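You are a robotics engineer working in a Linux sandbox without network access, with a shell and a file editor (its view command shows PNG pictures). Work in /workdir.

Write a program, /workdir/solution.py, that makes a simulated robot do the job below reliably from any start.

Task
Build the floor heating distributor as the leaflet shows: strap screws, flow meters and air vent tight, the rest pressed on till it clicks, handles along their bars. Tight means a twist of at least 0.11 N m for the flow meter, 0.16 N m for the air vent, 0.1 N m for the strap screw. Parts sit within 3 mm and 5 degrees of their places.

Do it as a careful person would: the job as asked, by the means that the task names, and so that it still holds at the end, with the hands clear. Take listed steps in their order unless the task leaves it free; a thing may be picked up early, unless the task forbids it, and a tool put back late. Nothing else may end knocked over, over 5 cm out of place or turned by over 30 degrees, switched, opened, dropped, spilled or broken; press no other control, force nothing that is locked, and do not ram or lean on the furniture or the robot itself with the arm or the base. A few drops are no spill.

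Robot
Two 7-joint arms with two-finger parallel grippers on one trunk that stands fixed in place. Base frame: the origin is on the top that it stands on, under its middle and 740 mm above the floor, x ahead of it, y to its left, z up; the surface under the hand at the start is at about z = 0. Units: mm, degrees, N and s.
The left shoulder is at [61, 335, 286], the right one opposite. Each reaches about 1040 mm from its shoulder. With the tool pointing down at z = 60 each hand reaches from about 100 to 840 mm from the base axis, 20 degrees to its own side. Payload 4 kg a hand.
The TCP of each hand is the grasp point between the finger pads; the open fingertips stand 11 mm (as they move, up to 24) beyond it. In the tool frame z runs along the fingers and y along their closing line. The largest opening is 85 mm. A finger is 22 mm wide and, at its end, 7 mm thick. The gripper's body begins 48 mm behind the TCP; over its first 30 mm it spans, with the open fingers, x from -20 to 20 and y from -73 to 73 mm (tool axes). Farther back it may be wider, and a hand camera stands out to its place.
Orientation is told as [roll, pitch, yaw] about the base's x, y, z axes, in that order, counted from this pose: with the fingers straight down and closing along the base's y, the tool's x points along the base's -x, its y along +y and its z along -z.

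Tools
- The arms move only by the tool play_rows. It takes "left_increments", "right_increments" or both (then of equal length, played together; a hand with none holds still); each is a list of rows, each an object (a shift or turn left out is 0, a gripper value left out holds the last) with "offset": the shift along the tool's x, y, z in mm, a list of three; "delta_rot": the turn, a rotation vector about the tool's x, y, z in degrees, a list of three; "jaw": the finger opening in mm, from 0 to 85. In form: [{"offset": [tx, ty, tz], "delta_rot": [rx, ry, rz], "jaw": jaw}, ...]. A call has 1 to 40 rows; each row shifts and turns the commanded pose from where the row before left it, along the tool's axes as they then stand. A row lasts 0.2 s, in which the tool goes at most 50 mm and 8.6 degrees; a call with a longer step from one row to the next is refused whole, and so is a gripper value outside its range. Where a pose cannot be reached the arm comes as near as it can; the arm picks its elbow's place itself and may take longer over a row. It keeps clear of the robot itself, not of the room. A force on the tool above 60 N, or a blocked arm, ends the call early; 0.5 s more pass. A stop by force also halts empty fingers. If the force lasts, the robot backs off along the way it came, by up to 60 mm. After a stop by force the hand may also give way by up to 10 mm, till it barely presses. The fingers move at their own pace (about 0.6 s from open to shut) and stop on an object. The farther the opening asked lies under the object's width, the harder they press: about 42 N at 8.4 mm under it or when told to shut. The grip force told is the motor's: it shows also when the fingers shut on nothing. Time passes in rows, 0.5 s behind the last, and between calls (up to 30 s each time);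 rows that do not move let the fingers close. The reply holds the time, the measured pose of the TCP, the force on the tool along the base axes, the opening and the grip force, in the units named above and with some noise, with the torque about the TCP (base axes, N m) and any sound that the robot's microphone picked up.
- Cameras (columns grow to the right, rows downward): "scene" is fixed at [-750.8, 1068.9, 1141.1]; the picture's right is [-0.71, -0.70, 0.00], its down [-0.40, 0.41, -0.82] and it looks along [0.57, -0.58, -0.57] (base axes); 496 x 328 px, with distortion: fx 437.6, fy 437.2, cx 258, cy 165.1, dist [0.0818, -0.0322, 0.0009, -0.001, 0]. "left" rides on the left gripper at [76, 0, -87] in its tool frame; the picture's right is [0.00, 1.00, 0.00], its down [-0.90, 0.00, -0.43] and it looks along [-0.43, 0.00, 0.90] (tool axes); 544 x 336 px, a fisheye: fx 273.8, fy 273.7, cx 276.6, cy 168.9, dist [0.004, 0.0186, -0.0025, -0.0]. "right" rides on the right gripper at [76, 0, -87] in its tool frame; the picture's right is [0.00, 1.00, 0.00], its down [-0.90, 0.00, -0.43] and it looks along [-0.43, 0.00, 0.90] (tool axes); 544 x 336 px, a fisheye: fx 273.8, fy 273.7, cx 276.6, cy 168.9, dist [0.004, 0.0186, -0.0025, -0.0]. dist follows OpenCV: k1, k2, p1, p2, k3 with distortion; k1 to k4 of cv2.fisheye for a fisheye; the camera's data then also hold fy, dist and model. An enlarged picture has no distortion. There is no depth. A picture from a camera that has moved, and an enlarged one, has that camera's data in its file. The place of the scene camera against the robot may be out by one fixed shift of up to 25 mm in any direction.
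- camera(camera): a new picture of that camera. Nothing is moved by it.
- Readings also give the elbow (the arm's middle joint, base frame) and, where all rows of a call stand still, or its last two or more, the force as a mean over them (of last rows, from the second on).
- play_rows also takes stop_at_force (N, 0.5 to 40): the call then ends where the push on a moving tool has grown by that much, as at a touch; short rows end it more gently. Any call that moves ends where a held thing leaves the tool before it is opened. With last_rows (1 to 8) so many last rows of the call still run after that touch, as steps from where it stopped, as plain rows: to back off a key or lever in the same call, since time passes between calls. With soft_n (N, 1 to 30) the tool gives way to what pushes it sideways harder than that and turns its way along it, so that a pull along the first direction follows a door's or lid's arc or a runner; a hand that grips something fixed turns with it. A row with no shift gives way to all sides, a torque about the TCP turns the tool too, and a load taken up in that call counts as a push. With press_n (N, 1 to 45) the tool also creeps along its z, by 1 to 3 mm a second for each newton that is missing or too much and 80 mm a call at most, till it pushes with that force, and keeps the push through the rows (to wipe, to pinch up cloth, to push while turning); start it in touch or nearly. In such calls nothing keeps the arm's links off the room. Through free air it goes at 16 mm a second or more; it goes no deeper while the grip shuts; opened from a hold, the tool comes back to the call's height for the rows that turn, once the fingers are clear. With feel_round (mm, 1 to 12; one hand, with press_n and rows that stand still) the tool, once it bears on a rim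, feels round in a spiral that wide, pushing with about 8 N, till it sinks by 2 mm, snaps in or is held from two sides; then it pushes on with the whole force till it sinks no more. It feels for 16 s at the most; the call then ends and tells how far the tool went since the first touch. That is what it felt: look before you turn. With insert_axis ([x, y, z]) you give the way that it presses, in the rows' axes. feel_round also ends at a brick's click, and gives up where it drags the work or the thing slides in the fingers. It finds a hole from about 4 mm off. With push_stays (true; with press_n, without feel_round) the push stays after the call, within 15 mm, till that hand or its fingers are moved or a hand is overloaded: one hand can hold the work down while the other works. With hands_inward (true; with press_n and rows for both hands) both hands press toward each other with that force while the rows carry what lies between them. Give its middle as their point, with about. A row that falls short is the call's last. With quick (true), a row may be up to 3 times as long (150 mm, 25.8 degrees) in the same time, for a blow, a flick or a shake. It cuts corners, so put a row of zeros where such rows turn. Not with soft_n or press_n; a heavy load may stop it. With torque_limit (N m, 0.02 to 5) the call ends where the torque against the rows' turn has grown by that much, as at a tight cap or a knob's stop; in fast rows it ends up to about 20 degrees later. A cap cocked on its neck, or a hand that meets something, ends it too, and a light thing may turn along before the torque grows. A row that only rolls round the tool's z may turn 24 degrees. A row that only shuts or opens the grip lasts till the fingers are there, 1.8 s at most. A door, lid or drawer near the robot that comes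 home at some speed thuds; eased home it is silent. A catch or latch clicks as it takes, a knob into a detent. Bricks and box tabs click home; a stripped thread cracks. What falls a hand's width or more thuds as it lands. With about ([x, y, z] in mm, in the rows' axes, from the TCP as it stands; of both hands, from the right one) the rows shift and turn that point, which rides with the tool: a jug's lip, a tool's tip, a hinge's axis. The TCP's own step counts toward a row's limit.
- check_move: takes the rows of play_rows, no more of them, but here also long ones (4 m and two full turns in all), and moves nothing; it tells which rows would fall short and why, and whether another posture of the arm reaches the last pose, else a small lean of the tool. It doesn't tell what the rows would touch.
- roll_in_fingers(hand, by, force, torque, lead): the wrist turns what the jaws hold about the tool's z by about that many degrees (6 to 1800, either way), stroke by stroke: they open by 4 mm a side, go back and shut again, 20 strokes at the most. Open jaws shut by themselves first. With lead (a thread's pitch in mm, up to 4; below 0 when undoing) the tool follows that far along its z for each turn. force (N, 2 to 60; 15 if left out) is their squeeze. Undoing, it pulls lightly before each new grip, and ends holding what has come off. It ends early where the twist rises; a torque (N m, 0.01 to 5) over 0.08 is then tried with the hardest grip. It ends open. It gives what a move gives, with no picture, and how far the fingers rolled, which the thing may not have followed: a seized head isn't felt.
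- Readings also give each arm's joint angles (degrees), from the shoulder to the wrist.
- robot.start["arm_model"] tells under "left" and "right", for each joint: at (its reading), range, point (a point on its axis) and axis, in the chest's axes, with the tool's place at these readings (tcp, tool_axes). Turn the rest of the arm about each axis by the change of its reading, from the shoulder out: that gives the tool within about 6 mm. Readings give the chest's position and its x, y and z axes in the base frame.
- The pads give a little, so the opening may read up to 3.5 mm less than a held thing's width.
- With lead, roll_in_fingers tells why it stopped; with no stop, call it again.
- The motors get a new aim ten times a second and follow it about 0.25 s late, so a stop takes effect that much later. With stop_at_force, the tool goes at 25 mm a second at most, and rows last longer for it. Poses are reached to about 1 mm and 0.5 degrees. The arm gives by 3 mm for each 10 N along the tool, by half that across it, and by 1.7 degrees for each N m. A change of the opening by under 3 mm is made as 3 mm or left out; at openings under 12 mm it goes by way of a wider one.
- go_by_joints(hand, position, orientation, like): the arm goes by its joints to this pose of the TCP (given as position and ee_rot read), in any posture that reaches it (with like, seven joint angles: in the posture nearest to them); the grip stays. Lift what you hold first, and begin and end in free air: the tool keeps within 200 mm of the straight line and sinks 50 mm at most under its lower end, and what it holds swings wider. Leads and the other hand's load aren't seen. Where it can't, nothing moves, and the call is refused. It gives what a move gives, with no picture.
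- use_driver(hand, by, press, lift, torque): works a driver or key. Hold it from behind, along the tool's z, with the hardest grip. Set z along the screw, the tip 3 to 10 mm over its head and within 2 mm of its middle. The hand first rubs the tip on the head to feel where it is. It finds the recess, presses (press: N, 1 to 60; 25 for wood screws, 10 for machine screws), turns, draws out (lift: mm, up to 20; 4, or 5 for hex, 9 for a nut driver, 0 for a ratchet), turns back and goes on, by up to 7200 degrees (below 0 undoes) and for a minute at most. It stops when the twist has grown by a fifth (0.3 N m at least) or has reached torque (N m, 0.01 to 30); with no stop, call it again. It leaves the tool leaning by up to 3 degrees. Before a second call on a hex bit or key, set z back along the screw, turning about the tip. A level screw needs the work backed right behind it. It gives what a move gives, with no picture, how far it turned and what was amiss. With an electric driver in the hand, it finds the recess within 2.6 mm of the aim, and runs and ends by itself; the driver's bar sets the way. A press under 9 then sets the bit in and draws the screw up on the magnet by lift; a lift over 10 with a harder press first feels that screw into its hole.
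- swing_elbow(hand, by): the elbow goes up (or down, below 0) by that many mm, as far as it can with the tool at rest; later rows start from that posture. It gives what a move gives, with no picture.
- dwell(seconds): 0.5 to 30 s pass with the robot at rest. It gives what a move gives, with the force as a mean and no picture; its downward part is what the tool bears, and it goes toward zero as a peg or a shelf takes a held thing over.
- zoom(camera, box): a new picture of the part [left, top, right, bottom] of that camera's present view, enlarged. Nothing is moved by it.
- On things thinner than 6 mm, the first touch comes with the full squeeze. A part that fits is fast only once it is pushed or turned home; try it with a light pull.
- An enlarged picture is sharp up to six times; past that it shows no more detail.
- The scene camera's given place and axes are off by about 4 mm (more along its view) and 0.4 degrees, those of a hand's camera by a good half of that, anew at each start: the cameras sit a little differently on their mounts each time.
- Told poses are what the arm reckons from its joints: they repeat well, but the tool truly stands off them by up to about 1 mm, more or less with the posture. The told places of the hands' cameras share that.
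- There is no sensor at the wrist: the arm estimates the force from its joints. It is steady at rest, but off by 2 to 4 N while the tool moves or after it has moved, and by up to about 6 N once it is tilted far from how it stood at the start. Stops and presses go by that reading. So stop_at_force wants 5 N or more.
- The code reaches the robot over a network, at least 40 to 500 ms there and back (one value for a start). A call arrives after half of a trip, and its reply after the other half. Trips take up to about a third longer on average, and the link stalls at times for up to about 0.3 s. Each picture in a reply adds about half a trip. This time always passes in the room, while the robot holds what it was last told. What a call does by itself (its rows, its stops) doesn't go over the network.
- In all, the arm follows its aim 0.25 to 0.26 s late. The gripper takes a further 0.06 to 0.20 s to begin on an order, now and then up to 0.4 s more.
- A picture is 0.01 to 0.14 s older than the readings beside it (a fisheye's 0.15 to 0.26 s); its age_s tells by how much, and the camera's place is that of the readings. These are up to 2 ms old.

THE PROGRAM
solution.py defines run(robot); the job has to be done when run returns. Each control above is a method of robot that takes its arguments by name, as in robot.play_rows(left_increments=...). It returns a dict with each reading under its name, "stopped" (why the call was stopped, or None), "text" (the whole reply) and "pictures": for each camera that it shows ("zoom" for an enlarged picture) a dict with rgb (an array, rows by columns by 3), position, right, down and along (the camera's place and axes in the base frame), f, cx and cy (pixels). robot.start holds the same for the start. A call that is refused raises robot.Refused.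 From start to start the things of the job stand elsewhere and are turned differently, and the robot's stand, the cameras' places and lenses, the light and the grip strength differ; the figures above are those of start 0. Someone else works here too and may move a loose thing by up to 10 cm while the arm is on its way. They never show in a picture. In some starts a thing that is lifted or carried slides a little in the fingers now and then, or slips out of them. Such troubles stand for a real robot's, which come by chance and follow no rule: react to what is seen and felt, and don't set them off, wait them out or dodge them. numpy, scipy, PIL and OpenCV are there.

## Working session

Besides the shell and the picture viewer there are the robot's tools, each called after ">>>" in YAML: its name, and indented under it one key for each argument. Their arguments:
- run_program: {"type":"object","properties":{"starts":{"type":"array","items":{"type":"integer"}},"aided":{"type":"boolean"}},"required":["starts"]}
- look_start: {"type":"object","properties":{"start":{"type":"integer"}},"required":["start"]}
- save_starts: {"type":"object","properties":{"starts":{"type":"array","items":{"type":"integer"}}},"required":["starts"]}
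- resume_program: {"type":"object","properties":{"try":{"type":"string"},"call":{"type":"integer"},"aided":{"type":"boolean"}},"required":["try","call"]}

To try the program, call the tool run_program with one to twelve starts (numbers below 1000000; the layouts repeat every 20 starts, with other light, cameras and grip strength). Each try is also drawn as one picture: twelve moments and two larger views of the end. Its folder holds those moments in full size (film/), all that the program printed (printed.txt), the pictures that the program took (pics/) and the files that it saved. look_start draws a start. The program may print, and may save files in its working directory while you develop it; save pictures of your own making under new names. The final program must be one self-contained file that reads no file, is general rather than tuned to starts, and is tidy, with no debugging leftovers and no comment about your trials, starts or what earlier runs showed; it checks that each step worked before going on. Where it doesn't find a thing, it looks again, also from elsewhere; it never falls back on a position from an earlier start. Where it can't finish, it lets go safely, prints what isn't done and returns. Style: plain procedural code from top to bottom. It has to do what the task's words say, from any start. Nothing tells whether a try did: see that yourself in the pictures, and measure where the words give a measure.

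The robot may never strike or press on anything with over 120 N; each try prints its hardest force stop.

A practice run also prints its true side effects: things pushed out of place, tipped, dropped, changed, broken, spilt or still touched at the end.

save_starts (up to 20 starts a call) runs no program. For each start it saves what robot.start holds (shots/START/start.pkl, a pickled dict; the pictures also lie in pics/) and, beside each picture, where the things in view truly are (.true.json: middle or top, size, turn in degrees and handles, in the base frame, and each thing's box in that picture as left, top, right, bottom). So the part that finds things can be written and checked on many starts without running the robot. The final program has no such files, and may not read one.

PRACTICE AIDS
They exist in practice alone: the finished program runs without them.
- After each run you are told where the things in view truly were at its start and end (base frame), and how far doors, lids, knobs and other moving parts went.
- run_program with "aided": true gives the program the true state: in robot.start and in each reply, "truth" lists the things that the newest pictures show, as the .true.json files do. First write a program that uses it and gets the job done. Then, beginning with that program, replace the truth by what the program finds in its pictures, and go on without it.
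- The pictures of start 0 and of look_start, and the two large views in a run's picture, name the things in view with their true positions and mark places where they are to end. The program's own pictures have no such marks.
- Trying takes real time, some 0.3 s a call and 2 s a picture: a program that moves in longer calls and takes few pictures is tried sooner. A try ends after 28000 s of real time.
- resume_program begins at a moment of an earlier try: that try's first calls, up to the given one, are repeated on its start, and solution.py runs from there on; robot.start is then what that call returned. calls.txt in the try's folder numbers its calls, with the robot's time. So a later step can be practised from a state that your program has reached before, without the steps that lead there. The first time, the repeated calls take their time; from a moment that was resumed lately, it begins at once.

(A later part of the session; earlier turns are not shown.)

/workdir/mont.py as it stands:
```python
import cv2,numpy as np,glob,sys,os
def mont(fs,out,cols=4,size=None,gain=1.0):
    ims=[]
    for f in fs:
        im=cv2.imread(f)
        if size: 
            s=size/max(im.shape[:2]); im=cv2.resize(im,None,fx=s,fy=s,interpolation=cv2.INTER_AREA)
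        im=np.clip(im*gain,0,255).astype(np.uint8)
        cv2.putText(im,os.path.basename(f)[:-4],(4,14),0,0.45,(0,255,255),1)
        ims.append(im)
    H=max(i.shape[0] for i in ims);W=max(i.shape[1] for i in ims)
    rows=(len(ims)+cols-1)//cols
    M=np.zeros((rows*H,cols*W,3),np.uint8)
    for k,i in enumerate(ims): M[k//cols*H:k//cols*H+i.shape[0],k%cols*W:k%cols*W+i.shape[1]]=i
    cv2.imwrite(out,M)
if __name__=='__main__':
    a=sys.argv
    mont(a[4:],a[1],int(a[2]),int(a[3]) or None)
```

>>> run_program:
  starts: [400,403,505,557,406,407,411,412,413,414,416,418]
  aided: true

```text
start 400: the program ran to its end; ended at 3358 s after 1324 calls; force stops 0; side effects: none; picture: runs/046_start400/film.png
truly, at the start (base frame, mm): flow bar middle [175.0, 99.0, 36.0], turned -61.0 degrees; return bar middle [346.0, -275.0, 42.0], turned 0.0 degrees; bracket strap middle [428.0, 118.0, 8.0], turned -110.0 degrees; bracket strap middle [482.0, -115.0, 8.0], turned 8.0 degrees; flow meter middle [241.0, 284.0, 10.0], turned -1.0 degrees; flow meter middle [315.0, 339.0, 10.0], turned 84.0 degrees; flow meter middle [283.0, 422.0, 10.0], turned -78.0 degrees; lock ring middle [444.0, 500.0, 8.0], turned -90.0 degrees; lock ring middle [306.0, 520.0, 8.0], turned -89.0 degrees; lock ring middle [512.0, 243.0, 8.0], turned -26.0 degrees; valve actuator middle [433.0, -357.0, 20.0], turned 13.0 degrees; valve actuator middle [314.0, -391.0, 20.0], turned -123.0 degrees; valve actuator middle [285.0, -467.0, 20.0], turned -40.0 degrees; red valve handle middle [553.0, 415.0, 11.0], turned 56.0 degrees; blue valve handle middle [235.0, -347.0, 11.0], turned 152.0 degrees; strap screw middle [210.0, 392.0, 4.0], turned 113.0 degrees
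truly, at the end (base frame, mm): flow bar middle [372.0, -32.0, 56.0], turned -90.0 degrees; return bar middle [269.0, -31.0, 56.0], turned -90.0 degrees; bracket strap middle [320.0, 52.0, 72.0], turned -90.0 degrees; bracket strap middle [321.0, -133.0, 72.0], turned -90.0 degrees; flow meter middle [372.0, 9.0, 107.0], turned 19.0 degrees; flow meter middle [372.0, -41.0, 107.0], turned 137.0 degrees; flow meter middle [372.0, -91.0, 107.0], turned -43.0 degrees; lock ring middle [372.0, -41.0, 96.0], turned 162.0 degrees; lock ring middle [372.0, -91.0, 96.0], turned 161.0 degrees; lock ring middle [372.0, 9.0, 96.0], turned -104.0 degrees; valve actuator middle [269.0, 10.0, 102.0], turned 30.0 degrees; valve actuator middle [269.0, -40.0, 102.0], turned -150.0 degrees; valve actuator middle [269.0, -90.0, 102.0], turned 30.0 degrees; red valve handle middle [372.0, 101.0, 95.0], turned -90.0 degrees; blue valve handle middle [269.0, 102.0, 95.0], turned 90.0 degrees; strap screw middle [320.0, 52.0, 74.0], turned 131.0 degrees
the strap did not go onto its seat; trying again
the distributor is built

start 403: the program ran to its end; ended at 3151 s after 1312 calls; force stops 0; side effects: none; picture: runs/046_start403/film.png
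truly, at the start (base frame, mm): flow bar middle [324.0, 284.0, 42.0], turned 1.0 degrees; return bar middle [346.0, -175.0, 42.0], turned 0.0 degrees; bracket strap middle [609.0, 376.0, 8.0], turned -155.0 degrees; bracket strap middle [577.0, -277.0, 8.0], turned -89.0 degrees; flow meter middle [440.0, 547.0, 10.0], turned 47.0 degrees; flow meter middle [301.0, 623.0, 10.0], turned 76.0 degrees; flow meter middle [485.0, 354.0, 10.0], turned 92.0 degrees; lock ring middle [133.0, 492.0, 8.0], turned -138.0 degrees; lock ring middle [515.0, 552.0, 8.0], turned -90.0 degrees; lock ring middle [335.0, 482.0, 8.0], turned 42.0 degrees; valve actuator middle [198.0, -1.0, 20.0], turned 78.0 degrees; valve actuator middle [184.0, -75.0, 20.0], turned -176.0 degrees; valve actuator middle [279.0, -318.0, 20.0], turned -99.0 degrees; red valve handle middle [252.0, 486.0, 11.0], turned -153.0 degrees; blue valve handle middle [133.0, -61.0, 11.0], turned -69.0 degrees; strap screw middle [533.0, 417.0, 4.0], turned 173.0 degrees
truly, at the end (base frame, mm): flow bar middle [372.0, 68.0, 56.0], turned -90.0 degrees; return bar middle [269.0, 69.0, 56.0], turned -90.0 degrees; bracket strap middle [320.0, 153.0, 72.0], turned -90.0 degrees; bracket strap middle [319.0, -32.0, 72.0], turned -90.0 degrees; flow meter middle [372.0, 59.0, 107.0], turned -77.0 degrees; flow meter middle [372.0, 9.0, 107.0], turned 139.0 degrees; flow meter middle [372.0, 109.0, 107.0], turned -14.0 degrees; lock ring middle [372.0, 59.0, 96.0], turned 88.0 degrees; lock ring middle [372.0, 9.0, 96.0], turned 162.0 degrees; lock ring middle [372.0, 109.0, 96.0], turned -50.0 degrees; valve actuator middle [269.0, 110.0, 102.0], turned 55.0 degrees; valve actuator middle [269.0, 60.0, 102.0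], turned -94.0 degrees; valve actuator middle [269.0, 10.0, 102.0], turned 146.0 degrees; red valve handle middle [373.0, 201.0, 95.0], turned 90.0 degrees; blue valve handle middle [269.0, 202.0, 95.0], turned -90.0 degrees; strap screw middle [320.0, -32.0, 74.0], turned 60.0 degrees
the flow meter has slipped; trying again
the blue handle has slipped; trying again
the distributor is built

start 505: the program ran to its end; ended at 2692 s after 1214 calls; force stops 0; side effects: none; picture: runs/046_start505/film.png
truly, at the start (base frame, mm): flow bar middle [346.0, 95.0, 42.0], turned 0.0 degrees; return bar middle [346.0, -375.0, 42.0], turned 0.0 degrees; bracket strap middle [573.0, 237.0, 8.0], turned -72.0 degrees; bracket strap middle [473.0, -178.0, 8.0], turned -21.0 degrees; flow meter middle [152.0, -161.0, 10.0], turned 56.0 degrees; flow meter middle [364.0, 302.0, 10.0], turned 72.0 degrees; flow meter middle [482.0, -79.0, 10.0], turned -112.0 degrees; lock ring middle [317.0, 158.0, 8.0], turned -11.0 degrees; lock ring middle [534.0, 349.0, 8.0], turned -129.0 degrees; lock ring middle [472.0, 0.0, 8.0], turned -41.0 degrees; valve actuator middle [116.0, -84.0, 20.0], turned 161.0 degrees; valve actuator middle [366.0, -571.0, 20.0], turned -66.0 degrees; red valve handle middle [253.0, 340.0, 11.0], turned -11.0 degrees; blue valve handle middle [254.0, -474.0, 11.0], turned -93.0 degrees; strap screw middle [391.0, 180.0, 4.0], turned -20.0 degrees; strap screw middle [346.0, 381.0, 4.0], turned -175.0 degrees
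truly, at the end (base frame, mm): flow bar middle [372.0, -131.0, 56.0], turned -90.0 degrees; return bar middle [269.0, -131.0, 56.0], turned -90.0 degrees; bracket strap middle [319.0, -48.0, 72.0], turned -90.0 degrees; bracket strap middle [321.0, -232.0, 72.0], turned -90.0 degrees; flow meter middle [372.0, -140.0, 107.0], turned 124.0 degrees; flow meter middle [372.0, -190.0, 107.0], turned 136.0 degrees; flow meter middle [372.0, -90.0, 107.0], turned -162.0 degrees; lock ring middle [372.0, -140.0, 96.0], turned 10.0 degrees; lock ring middle [372.0, -190.0, 96.0], turned 153.0 degrees; lock ring middle [372.0, -90.0, 96.0], turned -2.0 degrees; valve actuator middle [269.0, -140.0, 102.0], turned -150.0 degrees; valve actuator middle [269.0, -90.0, 102.0], turned -41.0 degrees; valve actuator middle [269.0, -190.0, 102.0], turned 15.0 degrees; red valve handle middle [372.0, 2.0, 95.0], turned 90.0 degrees; blue valve handle middle [269.0, 2.0, 95.0], turned -90.0 degrees; strap screw middle [320.0, -232.0, 74.0], turned 87.0 degrees
the distributor is built

start 557: the program ran to its end; ended at 10240 s after 6725 calls; force stops 0; side effects: hm screw0 on the floor; picture: runs/046_start557/film.png
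truly, at the start (base frame, mm): flow bar middle [346.0, 295.0, 42.0], turned 0.0 degrees; return bar middle [346.0, -175.0, 42.0], turned 0.0 degrees; bracket strap middle [641.0, 400.0, 8.0], turned 144.0 degrees; bracket strap middle [457.0, 45.0, 8.0], turned 154.0 degrees; flow meter middle [137.0, 146.0, 10.0], turned 132.0 degrees; flow meter middle [254.0, 372.0, 10.0], turned 11.0 degrees; flow meter middle [254.0, 610.0, 10.0], turned 114.0 degrees; lock ring middle [527.0, 455.0, 8.0], turned -56.0 degrees; lock ring middle [414.0, 538.0, 8.0], turned 99.0 degrees; lock ring middle [231.0, 513.0, 8.0], turned 97.0 degrees; valve actuator middle [438.0, -326.0, 20.0], turned -134.0 degrees; valve actuator middle [316.0, -305.0, 20.0], turned 21.0 degrees; valve actuator middle [119.0, -141.0, 20.0], turned -176.0 degrees; red valve handle middle [292.0, 472.0, 11.0], turned -56.0 degrees; blue valve handle middle [178.0, -247.0, 11.0], turned 132.0 degrees; strap screw middle [482.0, 208.0, 4.0], turned 99.0 degrees
truly, at the end (base frame, mm): flow bar middle [371.0, 70.0, 56.0], turned -90.0 degrees; return bar middle [268.0, 70.0, 56.0], turned -90.0 degrees; bracket strap middle [299.0, 125.0, 82.0], turned 109.0 degrees; bracket strap middle [320.0, -32.0, 72.0], turned -89.0 degrees; flow meter middle [137.0, 146.0, 10.0], turned 132.0 degrees; flow meter middle [253.0, 376.0, 10.0], turned 87.0 degrees; flow meter middle [254.0, 610.0, 10.0], turned 114.0 degrees; lock ring middle [527.0, 455.0, 8.0], turned -56.0 degrees; lock ring middle [414.0, 538.0, 8.0], turned 99.0 degrees; lock ring middle [231.0, 513.0, 8.0], turned 97.0 degrees; valve actuator middle [438.0, -326.0, 20.0], turned -134.0 degrees; valve actuator middle [316.0, -305.0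, 20.0], turned 21.0 degrees; valve actuator middle [119.0, -141.0, 20.0], turned -176.0 degrees; red valve handle middle [292.0, 472.0, 11.0], turned -56.0 degrees; blue valve handle middle [178.0, -247.0, 11.0], turned 132.0 degrees; strap screw middle [1933.0, 138.0, -736.0], turned -140.0 degrees
the strap did not go onto its seat; trying again
the screw has slipped; trying again
the screw is not home; trying again
the screw is not where it was; trying again
the screw is not where it was; trying again
the screw is not where it was; trying again
the screw is not where it was; trying again
the screw is not where it was; trying again
the screw is not where it was; trying again
the screw is not where it was; trying again
the screw is not where it was; trying again
the screw is not where it was; trying again
the screw is not where it was; trying again
the screw is not where it was; trying again
the screw is not where it was; trying again
the screw is not where it was; trying again
the screw is not where it was; trying again
the screw is not where it was; trying again
the screw is not where it was; trying again
the screw is not where it was; trying again
the screw is not where it was; trying again
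the screw is not where it was; trying again
the screw is not where it was; trying again
the screw is not where it was; trying again
the screw is not where it was; trying again
the screw is not where it was; trying again
the screw is not where it was; trying again
the screw is not where it was; trying again
stopping, since the screw is not where it was
not done: screw, flow meter, flow meter, flow meter, lock ring, lock ring, lock ring, actuator, actuator, actuator, thermometer, air vent, cap, blue handle, red handle

start 406: the program ran to its end; ended at 3385 s after 1382 calls; force stops 0; side effects: none; picture: runs/046_start406/film.png
truly, at the start (base frame, mm): flow bar middle [211.0, 453.0, 36.0], turned 1.0 degrees; return bar middle [346.0, -75.0, 42.0], turned 0.0 degrees; bracket strap middle [489.0, 223.0, 8.0], turned 0.0 degrees; bracket strap middle [430.0, 46.0, 8.0], turned 161.0 degrees; flow meter middle [437.0, 695.0, 10.0], turned 53.0 degrees; flow meter middle [136.0, 266.0, 10.0], turned 16.0 degrees; flow meter middle [468.0, 472.0, 10.0], turned -33.0 degrees; lock ring middle [293.0, 638.0, 8.0], turned 100.0 degrees; lock ring middle [213.0, 398.0, 8.0], turned 2.0 degrees; lock ring middle [538.0, 530.0, 8.0], turned -87.0 degrees; valve actuator middle [431.0, -151.0, 20.0], turned -168.0 degrees; valve actuator middle [263.0, -169.0, 20.0], turned -138.0 degrees; valve actuator middle [204.0, 19.0, 20.0], turned -99.0 degrees; red valve handle middle [175.0, 706.0, 11.0], turned -2.0 degrees; blue valve handle middle [367.0, -251.0, 11.0], turned -5.0 degrees; strap screw middle [277.0, 579.0, 4.0], turned -35.0 degrees
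truly, at the end (base frame, mm): flow bar middle [372.0, 168.0, 56.0], turned -90.0 degrees; return bar middle [268.0, 169.0, 56.0], turned -90.0 degrees; bracket strap middle [320.0, 252.0, 72.0], turned 90.0 degrees; bracket strap middle [319.0, 68.0, 72.0], turned 90.0 degrees; flow meter middle [372.0, 109.0, 107.0], turned 152.0 degrees; flow meter middle [372.0, 209.0, 107.0], turned -53.0 degrees; flow meter middle [372.0, 159.0, 107.0], turned -90.0 degrees; lock ring middle [372.0, 109.0, 96.0], turned -19.0 degrees; lock ring middle [372.0, 209.0, 96.0], turned -41.0 degrees; lock ring middle [372.0, 159.0, 96.0], turned -167.0 degrees; valve actuator middle [268.0, 110.0, 102.0], turned 175.0 degrees; valve actuator middle [268.0, 160.0, 102.0], turned 155.0 degrees; valve actuator middle [268.0, 210.0, 102.0], turned -7.0 degrees; red valve handle middle [372.0, 301.0, 95.0], turned -90.0 degrees; blue valve handle middle [269.0, 302.0, 95.0], turned 90.0 degrees; strap screw middle [320.0, 252.0, 74.0], turned 118.0 degrees
the actuator has moved; trying again
the actuator is not where it was; trying again
the distributor is built

start 407: the program ran to its end; ended at 2697 s after 1135 calls; force stops 0; side effects: hm head2 on the floor; picture: runs/046_start407/film.png
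truly, at the start (base frame, mm): flow bar middle [346.0, 95.0, 42.0], turned 0.0 degrees; return bar middle [459.0, -413.0, 36.0], turned -170.0 degrees; bracket strap middle [455.0, -60.0, 8.0], turned 177.0 degrees; bracket strap middle [429.0, -269.0, 8.0], turned -33.0 degrees; flow meter middle [404.0, 414.0, 10.0], turned 96.0 degrees; flow meter middle [135.0, -91.0, 10.0], turned -62.0 degrees; flow meter middle [298.0, 273.0, 10.0], turned 74.0 degrees; lock ring middle [210.0, 23.0, 8.0], turned -127.0 degrees; lock ring middle [126.0, -20.0, 8.0], turned -31.0 degrees; lock ring middle [548.0, 124.0, 8.0], turned 14.0 degrees; valve actuator middle [152.0, -233.0, 20.0], turned 62.0 degrees; valve actuator middle [216.0, -541.0, 20.0], turned -123.0 degrees; valve actuator middle [325.0, -531.0, 20.0], turned 102.0 degrees; red valve handle middle [278.0, 196.0, 11.0], turned 33.0 degrees; blue valve handle middle [479.0, -552.0, 11.0], turned -160.0 degrees; strap screw middle [153.0, 43.0, 4.0], turned 106.0 degrees
truly, at the end (base frame, mm): flow bar middle [372.0, -132.0, 56.0], turned -90.0 degrees; return bar middle [269.0, -131.0, 56.0], turned -90.0 degrees; bracket strap middle [319.0, -48.0, 72.0], turned 90.0 degrees; bracket strap middle [320.0, -233.0, 72.0], turned -90.0 degrees; flow meter middle [372.0, -191.0, 107.0], turned 93.0 degrees; flow meter middle [372.0, -91.0, 107.0], turned 151.0 degrees; flow meter middle [372.0, -141.0, 107.0], turned 19.0 degrees; lock ring middle [372.0, -91.0, 96.0], turned -172.0 degrees; lock ring middle [372.0, -141.0, 96.0], turned -63.0 degrees; lock ring middle [372.0, -191.0, 96.0], turned 28.0 degrees; valve actuator middle [269.0, -90.0, 102.0], turned 133.0 degrees; valve actuator middle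 [269.0, -140.0, 102.0], turned 109.0 degrees; valve actuator middle [260.0, -1103.0, -720.0], turned 79.0 degrees; red valve handle middle [278.0, 196.0, 11.0], turned 33.0 degrees; blue valve handle middle [479.0, -552.0, 11.0], turned -160.0 degrees; strap screw middle [320.0, -232.0, 74.0], turned 76.0 degrees
the right hand was stopped (right hand): the held thing left the tool; the commanded pose is now the measured one; trying again
the actuator is not where it was; trying again
the actuator has moved; trying again
the actuator is not where it was; trying again
there is no room to take the actuator; trying again
there is no room to take the actuator; trying again
there is no room to take the actuator; trying again
there is no room to take the actuator; trying again
there is no room to take the actuator; trying again
there is no room to take the actuator; trying again
there is no room to take the actuator; trying again
there is no room to take the actuator; trying again
there is no room to take the actuator; trying again
there is no room to take the actuator; trying again
there is no room to take the actuator; trying again
there is no room to take the actuator; trying again
there is no room to take the actuator; trying again
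there is no room to take the actuator; trying again
there is no room to take the actuator; trying again
there is no room to take the actuator; trying again
there is no room to take the actuator; trying again
there is no room to take the actuator; trying again
there is no room to take the actuator; trying again
there is no room to take the actuator; trying again
there is no room to take the actuator; trying again
there is no room to take the actuator; trying again
there is no room to take the actuator; trying again
there is no room to take the actuator; trying again
there is no room to take the actuator; trying again
stopping, since there is no room to take the actuator
not done: actuator, thermometer, air vent, cap, blue handle, red handle

start 411: the program ran to its end; ended at 3011 s after 1304 calls; force stops 0; side effects: none; picture: runs/046_start411/film.png
truly, at the start (base frame, mm): flow bar middle [346.0, 95.0, 42.0], turned 0.0 degrees; return bar middle [346.0, -375.0, 42.0], turned 0.0 degrees; bracket strap middle [488.0, -55.0, 8.0], turned -4.0 degrees; bracket strap middle [485.0, -253.0, 8.0], turned -7.0 degrees; flow meter middle [292.0, 206.0, 10.0], turned -20.0 degrees; flow meter middle [320.0, 319.0, 10.0], turned -113.0 degrees; flow meter middle [540.0, 319.0, 10.0], turned -150.0 degrees; lock ring middle [376.0, 227.0, 8.0], turned -121.0 degrees; lock ring middle [357.0, 152.0, 8.0], turned -161.0 degrees; lock ring middle [602.0, 115.0, 8.0], turned -42.0 degrees; valve actuator middle [267.0, -472.0, 20.0], turned -32.0 degrees; valve actuator middle [349.0, -445.0, 20.0], turned 165.0 degrees; valve actuator middle [525.0, -457.0, 20.0], turned 144.0 degrees; red valve handle middle [182.0, 351.0, 11.0], turned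 -36.0 degrees; blue valve handle middle [108.0, -454.0, 11.0], turned -88.0 degrees; strap screw middle [146.0, -40.0, 4.0], turned -159.0 degrees
truly, at the end (base frame, mm): flow bar middle [372.0, -131.0, 56.0], turned -90.0 degrees; return bar middle [268.0, -131.0, 56.0], turned -90.0 degrees; bracket strap middle [319.0, -48.0, 72.0], turned -90.0 degrees; bracket strap middle [319.0, -232.0, 72.0], turned -90.0 degrees; flow meter middle [372.0, -90.0, 107.0], turned -162.0 degrees; flow meter middle [372.0, -140.0, 107.0], turned -56.0 degrees; flow meter middle [372.0, -190.0, 107.0], turned -57.0 degrees; lock ring middle [372.0, -190.0, 96.0], turned -176.0 degrees; lock ring middle [372.0, -90.0, 96.0], turned -173.0 degrees; lock ring middle [372.0, -140.0, 96.0], turned -57.0 degrees; valve actuator middle [268.0, -140.0, 102.0], turned 30.0 degrees; valve actuator middle [268.0, -90.0, 102.0], turned -149.0 degrees; valve actuator middle [269.0, -190.0, 102.0], turned -165.0 degrees; red valve handle middle [372.0, 2.0, 95.0], turned -90.0 degrees; blue valve handle middle [268.0, 2.0, 95.0], turned 90.0 degrees; strap screw middle [320.0, -232.0, 74.0], turned -1.0 degrees
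the strap lies otherwise than thought; trying again
the distributor is built

start 412: the program ran to its end; ended at 3273 s after 1392 calls; force stops 0; side effects: none; picture: runs/046_start412/film.png
truly, at the start (base frame, mm): flow bar middle [346.0, 95.0, 42.0], turned 0.0 degrees; return bar middle [346.0, -375.0, 42.0], turned 0.0 degrees; bracket strap middle [456.0, -40.0, 8.0], turned -154.0 degrees; bracket strap middle [461.0, -257.0, 8.0], turned 19.0 degrees; flow meter middle [164.0, -124.0, 10.0], turned 144.0 degrees; flow meter middle [586.0, 186.0, 10.0], turned 17.0 degrees; flow meter middle [255.0, 327.0, 10.0], turned -93.0 degrees; lock ring middle [127.0, -46.0, 8.0], turned -170.0 degrees; lock ring middle [341.0, 268.0, 8.0], turned 22.0 degrees; lock ring middle [517.0, 238.0, 8.0], turned -115.0 degrees; valve actuator middle [21.0, -444.0, 20.0], turned -177.0 degrees; valve actuator middle [263.0, -451.0, 20.0], turned -19.0 degrees; valve actuator middle [158.0, -552.0, 20.0], turned -22.0 degrees; red valve handle middle [71.0, 145.0, 11.0], turned -84.0 degrees; blue valve handle middle [121.0, -449.0, 11.0], turned 131.0 degrees; strap screw middle [598.0, 139.0, 4.0], turned -16.0 degrees
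truly, at the end (base frame, mm): flow bar middle [372.0, -132.0, 56.0], turned -90.0 degrees; return bar middle [269.0, -131.0, 56.0], turned -90.0 degrees; bracket strap middle [320.0, -48.0, 72.0], turned 90.0 degrees; bracket strap middle [319.0, -232.0, 72.0], turned 90.0 degrees; flow meter middle [372.0, -91.0, 107.0], turned 153.0 degrees; flow meter middle [372.0, -141.0, 107.0], turned 97.0 degrees; flow meter middle [372.0, -191.0, 107.0], turned -146.0 degrees; lock ring middle [372.0, -91.0, 96.0], turned -160.0 degrees; lock ring middle [372.0, -191.0, 96.0], turned -37.0 degrees; lock ring middle [372.0, -141.0, 96.0], turned -172.0 degrees; valve actuator middle [269.0, -140.0, 102.0], turned -21.0 degrees; valve actuator middle [269.0, -90.0, 102.0], turned -66.0 degrees; valve actuator middle [269.0, -190.0, 102.0], turned 24.0 degrees; red valve handle middle [372.0, 1.0, 95.0], turned -90.0 degrees; blue valve handle middle [269.0, 2.0, 95.0], turned -90.0 degrees; strap screw middle [320.0, -48.0, 74.0], turned -17.0 degrees
the left hand was stopped (left hand): the held thing left the tool; the commanded pose is now the measured one; trying again
the screw has slipped; trying again
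the distributor is built

start 413: the program ran to its end; ended at 2932 s after 1256 calls; force stops 0; side effects: none; picture: runs/046_start413/film.png
truly, at the start (base frame, mm): flow bar middle [346.0, 195.0, 42.0], turned 0.0 degrees; return bar middle [380.0, -329.0, 36.0], turned 173.0 degrees; bracket strap middle [190.0, 89.0, 8.0], turned 151.0 degrees; bracket strap middle [474.0, -143.0, 8.0], turned 9.0 degrees; flow meter middle [477.0, 259.0, 10.0], turned 115.0 degrees; flow meter middle [209.0, 381.0, 10.0], turned -156.0 degrees; flow meter middle [484.0, 122.0, 10.0], turned 116.0 degrees; lock ring middle [103.0, 440.0, 8.0], turned -43.0 degrees; lock ring middle [447.0, 12.0, 8.0], turned -45.0 degrees; lock ring middle [294.0, 462.0, 8.0], turned 139.0 degrees; valve actuator middle [161.0, -115.0, 20.0], turned -45.0 degrees; valve actuator middle [481.0, -415.0, 20.0], turned 157.0 degrees; valve actuator middle [159.0, -218.0, 20.0], turned -154.0 degrees; red valve handle middle [157.0, 292.0, 11.0], turned 60.0 degrees; blue valve handle middle [225.0, -420.0, 11.0], turned -98.0 degrees; strap screw middle [554.0, 300.0, 4.0], turned 175.0 degrees
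truly, at the end (base frame, mm): flow bar middle [372.0, -32.0, 56.0], turned -90.0 degrees; return bar middle [269.0, -30.0, 56.0], turned -90.0 degrees; bracket strap middle [319.0, 53.0, 72.0], turned 90.0 degrees; bracket strap middle [321.0, -132.0, 72.0], turned -90.0 degrees; flow meter middle [372.0, -41.0, 107.0], turned -28.0 degrees; flow meter middle [372.0, -91.0, 107.0], turned -43.0 degrees; flow meter middle [372.0, 9.0, 107.0], turned -28.0 degrees; lock ring middle [372.0, -91.0, 96.0], turned 134.0 degrees; lock ring middle [372.0, 9.0, 96.0], turned -104.0 degrees; lock ring middle [372.0, -41.0, 96.0], turned 29.0 degrees; valve actuator middle [269.0, 11.0, 102.0], turned 142.0 degrees; valve actuator middle [269.0, -89.0, 102.0], turned -160.0 degrees; valve actuator middle [269.0, -39.0, 102.0], turned -31.0 degrees; red valve handle middle [372.0, 101.0, 95.0], turned -90.0 degrees; blue valve handle middle [269.0, 103.0, 95.0], turned -90.0 degrees; strap screw middle [320.0, -132.0, 74.0], turned 95.0 degrees
the strap did not go onto its seat; trying again
the distributor is built

start 414: the program ran to its end; ended at 3475 s after 1520 calls; force stops 0; side effects: none; picture: runs/046_start414/film.png
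truly, at the start (base frame, mm): flow bar middle [346.0, 95.0, 42.0], turned 0.0 degrees; return bar middle [346.0, -375.0, 42.0], turned 0.0 degrees; bracket strap middle [480.0, -48.0, 8.0], turned 165.0 degrees; bracket strap middle [461.0, -247.0, 8.0], turned -15.0 degrees; flow meter middle [55.0, 140.0, 10.0], turned 110.0 degrees; flow meter middle [534.0, 196.0, 10.0], turned 50.0 degrees; flow meter middle [321.0, 385.0, 10.0], turned -88.0 degrees; lock ring middle [447.0, 398.0, 8.0], turned 28.0 degrees; lock ring middle [199.0, 206.0, 8.0], turned 99.0 degrees; lock ring middle [437.0, 161.0, 8.0], turned -146.0 degrees; valve actuator middle [389.0, -448.0, 20.0], turned -1.0 degrees; valve actuator middle [90.0, -512.0, 20.0], turned -125.0 degrees; valve actuator middle [201.0, -279.0, 20.0], turned 63.0 degrees; red valve handle middle [317.0, 240.0, 11.0], turned 96.0 degrees; blue valve handle middle [220.0, -496.0, 11.0], turned -153.0 degrees; strap screw middle [142.0, 289.0, 4.0], turned 4.0 degrees
truly, at the end (base frame, mm): flow bar middle [372.0, -131.0, 56.0], turned -90.0 degrees; return bar middle [268.0, -132.0, 56.0], turned -90.0 degrees; bracket strap middle [319.0, -48.0, 72.0], turned -90.0 degrees; bracket strap middle [321.0, -233.0, 72.0], turned -90.0 degrees; flow meter middle [372.0, -140.0, 107.0], turned 20.0 degrees; flow meter middle [372.0, -90.0, 107.0], turned 139.0 degrees; flow meter middle [372.0, -190.0, 107.0], turned -56.0 degrees; lock ring middle [372.0, -190.0, 96.0], turned -64.0 degrees; lock ring middle [372.0, -140.0, 96.0], turned 103.0 degrees; lock ring middle [372.0, -90.0, 96.0], turned -171.0 degrees; valve actuator middle [268.0, -141.0, 102.0], turned 30.0 degrees; valve actuator middle [268.0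, -191.0, 102.0], turned -165.0 degrees; valve actuator middle [268.0, -91.0, 102.0], turned 140.0 degrees; red valve handle middle [372.0, 2.0, 95.0], turned 90.0 degrees; blue valve handle middle [268.0, 1.0, 95.0], turned -90.0 degrees; strap screw middle [320.0, -232.0, 74.0], turned 122.0 degrees
the strap was not felt; trying again
the strap was not felt; trying again
the strap has slipped; trying again
the strap was not felt; trying again
the strap has slid in the fingers; trying again
the strap was not felt; trying again
the strap could not be taken; trying again
the distributor is built

start 416: the program ran to its end; ended at 1292 s after 646 calls; force stops 0; side effects: none; picture: runs/046_start416/film.png
truly, at the start (base frame, mm): flow bar middle [346.0, 295.0, 42.0], turned 0.0 degrees; return bar middle [346.0, -175.0, 42.0], turned 0.0 degrees; bracket strap middle [481.0, 184.0, 8.0], turned -8.0 degrees; bracket strap middle [455.0, -19.0, 8.0], turned 3.0 degrees; flow meter middle [203.0, 421.0, 10.0], turned -13.0 degrees; flow meter middle [344.0, 485.0, 10.0], turned 94.0 degrees; flow meter middle [155.0, 271.0, 10.0], turned -72.0 degrees; lock ring middle [360.0, 640.0, 8.0], turned 81.0 degrees; lock ring middle [427.0, 243.0, 8.0], turned 168.0 degrees; lock ring middle [358.0, 259.0, 8.0], turned 157.0 degrees; valve actuator middle [278.0, -420.0, 20.0], turned -11.0 degrees; valve actuator middle [516.0, -258.0, 20.0], turned -124.0 degrees; valve actuator middle [287.0, -258.0, 20.0], turned -81.0 degrees; red valve handle middle [51.0, 232.0, 11.0], turned -143.0 degrees; blue valve handle middle [414.0, -251.0, 11.0], turned -56.0 degrees; strap screw middle [673.0, 340.0, 4.0], turned -94.0 degrees
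truly, at the end (base frame, mm): flow bar middle [371.0, 69.0, 56.0], turned -90.0 degrees; return bar middle [269.0, 69.0, 56.0], turned -90.0 degrees; bracket strap middle [320.0, 152.0, 73.0], turned 90.0 degrees; bracket strap middle [320.0, -32.0, 72.0], turned 90.0 degrees; flow meter middle [203.0, 421.0, 10.0], turned -13.0 degrees; flow meter middle [348.0, 485.0, 10.0], turned 18.0 degrees; flow meter middle [151.0, 269.0, 10.0], turned -148.0 degrees; lock ring middle [360.0, 640.0, 8.0], turned 81.0 degrees; lock ring middle [427.0, 243.0, 8.0], turned 168.0 degrees; lock ring middle [358.0, 259.0, 8.0], turned 157.0 degrees; valve actuator middle [278.0, -420.0, 20.0], turned -11.0 degrees; valve actuator middle [516.0, -258.0, 20.0], turned -124.0 degrees; valve actuator middle [287.0, -258.0, 20.0], turned -81.0 degrees; red valve handle middle [51.0, 232.0, 11.0], turned -143.0 degrees; blue valve handle middle [414.0, -251.0, 11.0], turned -56.0 degrees; strap screw middle [640.0, 286.0, 4.0], turned 146.0 degrees
the screw has moved; trying again
the screw is not where it was; trying again
there is no room to take the screw; trying again
there is no room to take the screw; trying again
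there is no room to take the screw; trying again
there is no room to take the screw; trying again
there is no room to take the screw; trying again
there is no room to take the screw; trying again
there is no room to take the screw; trying again
there is no room to take the screw; trying again
there is no room to take the screw; trying again
there is no room to take the screw; trying again
there is no room to take the screw; trying again
there is no room to take the screw; trying again
there is no room to take the screw; trying again
there is no room to take the screw; trying again
there is no room to take the screw; trying again
there is no room to take the screw; trying again
there is no room to take the screw; trying again
there is no room to take the screw; trying again
there is no room to take the screw; trying again
there is no room to take the screw; trying again
there is no room to take the screw; trying again
there is no room to take the screw; trying again
there is no room to take the screw; trying again
stopping, since there is no room to take the screw
not done: screw, flow meter, flow meter, flow meter, lock ring, lock ring, lock ring, actuator, actuator, actuator, thermometer, air vent, cap, blue handle, red handle

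start 418: the program ran to its end; ended at 3677 s after 1469 calls; force stops 0; side effects: none; picture: runs/046_start418/film.png
truly, at the start (base frame, mm): flow bar middle [346.0, 195.0, 42.0], turned 0.0 degrees; return bar middle [346.0, -275.0, 42.0], turned 0.0 degrees; bracket strap middle [468.0, -109.0, 8.0], turned 156.0 degrees; bracket strap middle [187.0, -133.0, 8.0], turned 6.0 degrees; flow meter middle [145.0, 70.0, 10.0], turned -82.0 degrees; flow meter middle [596.0, 252.0, 10.0], turned 160.0 degrees; flow meter middle [244.0, 244.0, 10.0], turned -38.0 degrees; lock ring middle [386.0, 294.0, 8.0], turned 164.0 degrees; lock ring middle [435.0, 466.0, 8.0], turned 21.0 degrees; lock ring middle [224.0, 348.0, 8.0], turned -85.0 degrees; valve actuator middle [292.0, -523.0, 20.0], turned 25.0 degrees; valve actuator middle [219.0, -454.0, 20.0], turned -78.0 degrees; valve actuator middle [492.0, -364.0, 20.0], turned 159.0 degrees; red valve handle middle [179.0, 482.0, 11.0], turned 19.0 degrees; blue valve handle middle [375.0, -433.0, 11.0], turned -97.0 degrees; strap screw middle [134.0, 408.0, 4.0], turned -84.0 degrees
truly, at the end (base frame, mm): flow bar middle [372.0, -32.0, 56.0], turned -90.0 degrees; return bar middle [269.0, -31.0, 56.0], turned -90.0 degrees; bracket strap middle [320.0, 52.0, 72.0], turned 90.0 degrees; bracket strap middle [321.0, -133.0, 72.0], turned 90.0 degrees; flow meter middle [372.0, 9.0, 107.0], turned -133.0 degrees; flow meter middle [372.0, -91.0, 107.0], turned -42.0 degrees; flow meter middle [372.0, -41.0, 107.0], turned 61.0 degrees; lock ring middle [372.0, 9.0, 96.0], turned 84.0 degrees; lock ring middle [372.0, -91.0, 96.0], turned -65.0 degrees; lock ring middle [372.0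, -41.0, 96.0], turned -81.0 degrees; valve actuator middle [269.0, -90.0, 102.0], turned 30.0 degrees; valve actuator middle [269.0, -40.0, 102.0], turned -150.0 degrees; valve actuator middle [269.0, 10.0, 102.0], turned -150.0 degrees; red valve handle middle [372.0, 101.0, 95.0], turned -90.0 degrees; blue valve handle middle [268.0, 102.0, 95.0], turned 90.0 degrees; strap screw middle [320.0, 52.0, 74.0], turned 130.0 degrees
the strap did not go onto its seat; trying again
the fingers shut to 0 mm on the screw; trying again
the screw is not where it was; trying again
the screw is not where it was; trying again
the left hand has no free way; trying again
the distributor is built
```

```bash
cd /workdir; cat lg.sh; W=200 ./lg.sh 046_start557 480 1400 | head -120
```

```text
#!/bin/sh
# usage: ./lg.sh run_dir_prefix [from_time]
sed -e 's/\(left\|right\) joints allow a turn about the tool.s z of: \[[^]]*\]\( | \)\?//g' -e 's/the force on the tool changed by as much as was asked.*/touch/' runs/$1/log.txt | grep -v '> play_rows {[^}]*} *$' | grep -v 'touch$' | awk -v t=${2:-0} -v u=${3:-99999} '$1>=t && $1<=u' | cut -c1-${W:-200} | grep -v '   flat 0' | uniq -f2
488 #294   hold strap moved 2.3 edges 0.70 w 18.0 [1.4, -0.7, 0.9][0.0, -3.2, 0.0] ERR [-1, -1, 3] tilt 0/4
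488 #295   host plate [0.1, 0.3] 0.78
495 #298   hook -1.7 [-8.4, -0.3, -2.2] [1.9, -68.0, 2.3]
498 #300   down strap [0.5, -0.6, 2.8]
515 #301     > play_rows {'press_n': 10, 'feel_round': 2} the left tool went since the first touch: [-0.4, 0.2, 0.0]
516 #302   felt strap [-0.4, 0.0, 2.7]
531 #310   both strap [-0.2, -0.4, 2.0][-0.0, 0.2, 0.0] 0.69 0.69 2 ERR [-1, 0, 0] tilt 0/0
542 #313 trouble the strap did not go onto its seat
546 #317   hold strap moved 0.6 edges 0.68 w 18.0 [-0.4, 0.3, 0.0][-0.0, 0.3, -0.0] ERR [0, 1, 0] tilt 0/0
546 #318   host plate [-0.3, 0.3] 0.62
553 #321   hook -1.8 [-7.0, 1.0, -1.6] [1.2, -67.9, 1.9]
556 #323   down strap [0.3, -0.2, 0.9]
569 #333   top strap -0.2 force 36 snapped False
569 #333 done strap
577 #338   measure strap [640.0, 399.9, 7.5] 0.92 0.95 ERR [-1, 0, -1] tilt 0/0
577 #338 pick strap left [640.0, 400.0, 7.0] cost 0.4 tilt 0 True 1
583 #342   measure strap [640.2, 399.8, 7.5] 0.93 0.94 ERR [-1, 0, -1] tilt 0/0
590 #345   height strap -0.2
596 #348   grip left 18.0 of 18
598 #351   hold strap moved 0.9 edges 0.84 w 18.0 [0.4, -0.1, -0.6][0.0, -0.3, 0.0] ERR [0, -1, -1] tilt 0/0
607 #356   hold strap moved 1.0 edges 0.68 w 18.0 [-0.5, -0.0, -0.9][0.0, 1.1, 0.0] ERR [-1, 0, 0] tilt 0/0
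607 #357   host plate [0.2, -0.5] 0.7
614 #360   hook -1.9 [-7.7, -0.9, -2.5] [2.3, 67.8, 2.0]
617 #362   down strap [-0.3, 0.8, 3.3]
634 #363     > play_rows {'press_n': 10, 'feel_round': 2} the left tool went since the first touch: [-1.5, -1.0, -2.7]
636 #364   felt strap [-2.0, -0.1, 0.6]
649 #374   top strap -0.2 force 36 snapped False
649 #374 done strap
662 #380   measure screw [377.2, 252.6, 4.6] 0.64 0.47 
662 #380 pick screw left [377.0, 253.0, 5.0] cost 0.5 tilt 0 False 2
670 #385   measure screw [377.2, 252.7, 4.6] 0.64 0.47 
676 #388   grip left 20.4 of 20
678 #391   hold screw moved 3.6 edges 0.24 w 20.4 [3.0, -0.6, 1.7][0.0, 0.0, -0.0] 
689 #394 REFUSED [84.0, 23.0, 0.0, 118.0, 81.0, 50.0, -131.0] [108.0, 47.0, -5.0, 95.0, 66.0, 69.0, -139.0] go_by_joints was refused: it found no way there; nothing moved
694 #398 STRAY [-13.0, 3.0, -21.0, -0.0, 10.0, 12.0, -4.0] [108.0, 47.0, -5.0, 95.0, 66.0, 69.0, -139.0]
697 #401   both screw [-1.0, -2.6, 23.3][-2.2, 1.0, -0.4] 0.48 0.23 1 
716 #410 trouble the screw has slipped
739 #422   measure screw [481.6, 208.1, 4.6] 0.55 0.43 ERR [-1, 0, 1] tilt 79/79
739 #422 pick screw left [482.0, 208.0, 5.0] cost 0.4 tilt 0 True 1
758 #429   measure screw [482.0, 208.1, 4.6] 0.54 0.43 ERR [-1, 0, 1] tilt 79/79
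766 #432   grip left 4.8 of 5
768 #435   hold screw moved 0.4 edges 0.46 w 4.8 [0.3, 0.2, -0.1][0.0, -0.2, 0.0] ERR [0, 0, 1] tilt 79/80
768 #435 handover screw [389.0, 409.0, 126.0]
786 #445   both screw [0.5, 0.1, -0.5][0.0, -0.7, -0.0] 0.64 0.64 2 ERR [0, 0, 1] tilt 40/40
792 #448   grip right 10.4 of 10.5
796 #453   both screw [2.0, -0.8, -3.7][-2.5, -2.7, -0.4] 0.54 0.5 1 ERR [2, -2, 3] tilt 38/40
817 #462   hold screw moved 1.6 edges 0.55 w 10.4 [0.3, 1.3, 1.1][-0.0, 1.1, 0.0] ERR [-2, 2, 4] tilt 0/4
817 #463   host strap [2.0, -0.5] 0.66
820 #465   down screw [0.1, -0.2, 14.0]
822 #467   peck 0 178 [-0.7, 0.4, 8.4]
825 #469   peck 1 178 [-0.6, 0.1, 8.5]
827 #471   peck 2 178 [0.4, 0.1, 8.5]
829 #473   peck 3 178 [1.0, 0.5, 8.8]
832 #475   peck 4 178 [0.9, 0.0, 8.8]
834 #477   peck 5 178 [-0.5, 0.5, 8.7]
837 #479   peck 6 178 [-1.4, -0.1, 8.7]
839 #481   peck 7 178 [-0.4, -0.5, 8.7]
842 #483   peck 8 178 [1.5, -0.9, 8.4]
844 #485   peck 9 178 [1.4, 1.2, 8.5]
847 #487   peck 10 178 [-1.8, 1.9, 3.6]
849 #489   peck 11 178 [-1.3, 1.3, 2.8]
850 #490     > play_rows {} heard: thud
851 #491     > play_rows {} heard: thud, thud
852 #492     > play_rows {} heard: thud
854 #494   floor -0.5
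858 #496     > roll_in_fingers {'hand': 'right', 'by': 720, 'force': 30, 'lead': 0.05, 'torque': 0.15000000000000002} fingers rolled: 0.0 | strokes: 0 | stopped: the jaws are shut, and hold nothing
858 #496   roll -0.3 [0.2, 0.0, -0.3] 0.2 0.0
864 #501   top screw -3.9 force 0 snapped False
864 #501 trouble the screw is not home
881 #510   sweep screw 2
957 #570   sweep screw 16 [309.0, 120.0, 17.0]0.50 [296.0, 115.0, 17.0]0.49
957 #570 found screw [309.0, 120.0, 17.0] [-1.0, 0.0, 0.2] 
985 #583   measure screw [376.8, 251.6, 4.6] 0.64 0.48 
985 #583 pick screw right [377.0, 252.0, 5.0] cost 2.1 tilt 0 False 2
1000 #590   measure screw [376.9, 251.7, 4.6] 0.47 0.49 
1010 #594   grip right 20.4 of 20
1012 #597   hold screw moved 0.5 edges 0.53 w 20.4 [-0.2, -0.4, -0.2][0.0, -0.4, 0.0] 
1012 #597 aside screw [160.0, 60.0, 25.0]
1056 #615   measure screw [159.4, 60.2, 4.6] 0.49 0.4 
1056 #615 pick screw right [159.0, 60.0, 5.0] cost 0.5 tilt 0 True 1
1063 #619   measure screw [159.5, 60.2, 4.6] 0.37 0.45 
1072 #622   grip right 4.8 of 5
1075 #625   hold screw moved 0.3 edges 0.63 w 4.8 [0.4, -0.1, -0.2][0.0, -0.2, -0.0] 
1075 #625 handover screw [329.0, -289.0, 126.0]
1108 #639   both screw [0.9, -0.1, 0.4][0.0, -0.6, 0.0] 0.64 0.64 2 
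1114 #642   grip left 10.4 of 10.5
1117 #647   both screw [-0.4, 0.3, 0.3][0.6, 0.1, 0.0] 0.69 0.69 1 
1130 #651 REFUSED [70.0, 40.0, 24.0, 102.0, 93.0, -36.0, 18.0] [62.0, 35.0, 12.0, 102.0, 46.0, 7.0, 12.0] go_by_joints was refused: it found no way there; nothing moved
1136 #655 STRAY [-8.0, -0.0, -12.0, -0.0, 23.0, 5.0, -20.0] [62.0, 35.0, 12.0, 102.0, 46.0, 7.0, 12.0]
1142 #659   hold screw moved 0.9 edges 0.69 w 10.4 [-0.5, -0.1, -0.8][0.0, -0.1, 0.0] 
1142 #660   host strap [-2.9, 1.1] 0.72
1146 #662   down screw [1.0, -0.5, 0.5]
1151 #667   floor -0.6
1229 #671     > roll_in_fingers {'hand': 'left', 'by': 720, 'force': 30, 'lead': 0.05, 'torque': 0.15000000000000002} fingers rolled: 707.0 | strokes: 8
1229 #671   roll -0.5 [1.5, -1.0, -0.4] 0.1 16.4
1306 #675     > roll_in_fingers {'hand': 'left', 'by': 720, 'force': 30, 'lead': 0.05, 'torque': 0.15000000000000002} fingers rolled: 590.0 | strokes: 7
1306 #675   roll -0.4 [1.6, -1.1, -0.2] 0.0 16.4
1384 #677     > roll_in_fingers {'hand': 'left', 'by': 720, 'force': 30, 'lead': 0.05, 'torque': 0.15000000000000002} fingers rolled: 680.0 | strokes: 8 | stopped: the twist at the wrist rose to the t
1384 #677   roll -0.2 [1.6, -1.2, -0.2] 0.1 17.2
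1399 #681     > roll_in_fingers {'hand': 'left', 'by': 200, 'force': 30, 'lead': 0.05, 'torque': 0.15000000000000002} fingers rolled: 2.0 | strokes: 2 | stopped: the twist at the wrist rose to the tor
1399 #681   roll -0.3 [-0.2, -0.7, -0.1] 0.3 16.0
```

```bash
cd /workdir; cd runs/046_start557; ls d0391* d0401* d0445* d0453* d0462* d0463*; cd ../..; python mont.py tmp/o.png 4 400 $(ls runs/046_start557/d0391* runs/046_start557/d0401* runs/046_start557/d0445* runs/046_start557/d0453* runs/046_start557/d0462* runs/046_start557/d0463*) runs/046_start557/pics/45[23]_zoom.png;  W=170 ./lg.sh 046_start557 1400 3000 | grep -v "REFUSED\|STRAY" | head -50
```

```text
d0391_029_h_screw.jpg
d0401_030_s_screw.jpg
d0445_034_s_screw.jpg
d0445_035_s_screw.jpg
d0453_036_s_screw.jpg
d0462_037_h_screw.jpg
d0463_038_t_screw.jpg
1405 #686   top screw 0.3 force 0 snapped False
1405 #686 done screw
1417 #692   SWITCH 0.09 0.14
1417 #692   measure screw [308.2, 121.4, 16.6] 0.14 0.11 
1417 #692 trouble the screw is not where it was
1428 #699   sweep screw 2
1543 #769   sweep screw 16
1622 #831   sweep screw 16 [293.0, 116.0, 17.0]0.47 [313.0, 123.0, 17.0]0.44
1711 #894   sweep screw 16 [293.0, 116.0, 17.0]0.47 [313.0, 123.0, 17.0]0.44
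1774 #942   sweep screw 12 [293.0, 116.0, 17.0]0.47 [313.0, 123.0, 17.0]0.44
1774 #942 found screw [293.0, 116.0, 17.0] [-1.0, 0.0, 0.2] 
1795 #952   SWITCH 0.10 0.18
1795 #952   measure screw [288.7, 116.2, 22.0] 0.11 0.08 
1795 #952 trouble the screw is not where it was
1805 #958   sweep screw 2
1919 #1028   sweep screw 16
1998 #1090   sweep screw 16 [293.0, 116.0, 17.0]0.48 [313.0, 123.0, 17.0]0.42
2083 #1153   sweep screw 16 [293.0, 116.0, 17.0]0.48 [313.0, 123.0, 17.0]0.42 [44.0, 432.0, 10.0]0.42
2148 #1201   sweep screw 12 [293.0, 116.0, 17.0]0.48 [313.0, 123.0, 17.0]0.42 [44.0, 432.0, 10.0]0.42
2148 #1201 found screw [44.0, 432.0, 10.0] [0.0, 0.0, 1.0] 
2170 #1212   measure screw [45.3, 434.9, 10.0] 0.13 0.05 
2170 #1212 trouble the screw is not where it was
2198 #1223   sweep screw 2
2321 #1295   sweep screw 16
2402 #1357   sweep screw 16 [293.0, 116.0, 17.0]0.47 [312.0, 122.0, 17.0]0.44
2488 #1419   sweep screw 16 [293.0, 116.0, 17.0]0.47 [312.0, 122.0, 17.0]0.44
2551 #1467   sweep screw 12 [293.0, 116.0, 17.0]0.47 [312.0, 122.0, 17.0]0.44
2551 #1467 found screw [293.0, 116.0, 17.0] [-1.0, 0.0, 0.2] 
2580 #1480   measure screw [293.6, 121.5, 16.6] 0.14 0.11 
2580 #1480 trouble the screw is not where it was
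2588 #1486   sweep screw 2
2702 #1555   sweep screw 16
2781 #1617   sweep screw 16 [291.0, 115.0, 17.0]0.53 [313.0, 123.0, 17.0]0.46
2868 #1680   sweep screw 16 [291.0, 115.0, 17.0]0.53 [313.0, 123.0, 17.0]0.46
2931 #1728   sweep screw 12 [291.0, 115.0, 17.0]0.53 [313.0, 123.0, 17.0]0.46
2931 #1728 found screw [291.0, 115.0, 17.0] [-1.0, 0.0, 0.2] 
2955 #1739   measure screw [291.1, 120.2, 16.6] 0.14 0.12 
2955 #1739 trouble the screw is not where it was
2968 #1746   sweep screw 2[ WARN:0@0.032] global loadsave.cpp:275 findDecoder imread_('runs/046_start557/pics/45[23]_zoom.png'): can't open/read file: check file path/integrity
Traceback (most recent call last):
  File "/workdir/mont.py", line 18, in <module>
    mont(a[4:],a[1],int(a[2]),int(a[3]) or None)
    ~~~~^^^^^^^^^^^^^^^^^^^^^^^^^^^^^^^^^^^^^^^^
  File "/workdir/mont.py", line 7, in mont
    s=size/max(im.shape[:2]); im=cv2.resize(im,None,fx=s,fy=s,interpolation=cv2.INTER_AREA)
               ^^^^^^^^
AttributeError: 'NoneType' object has no attribute 'shape'
```

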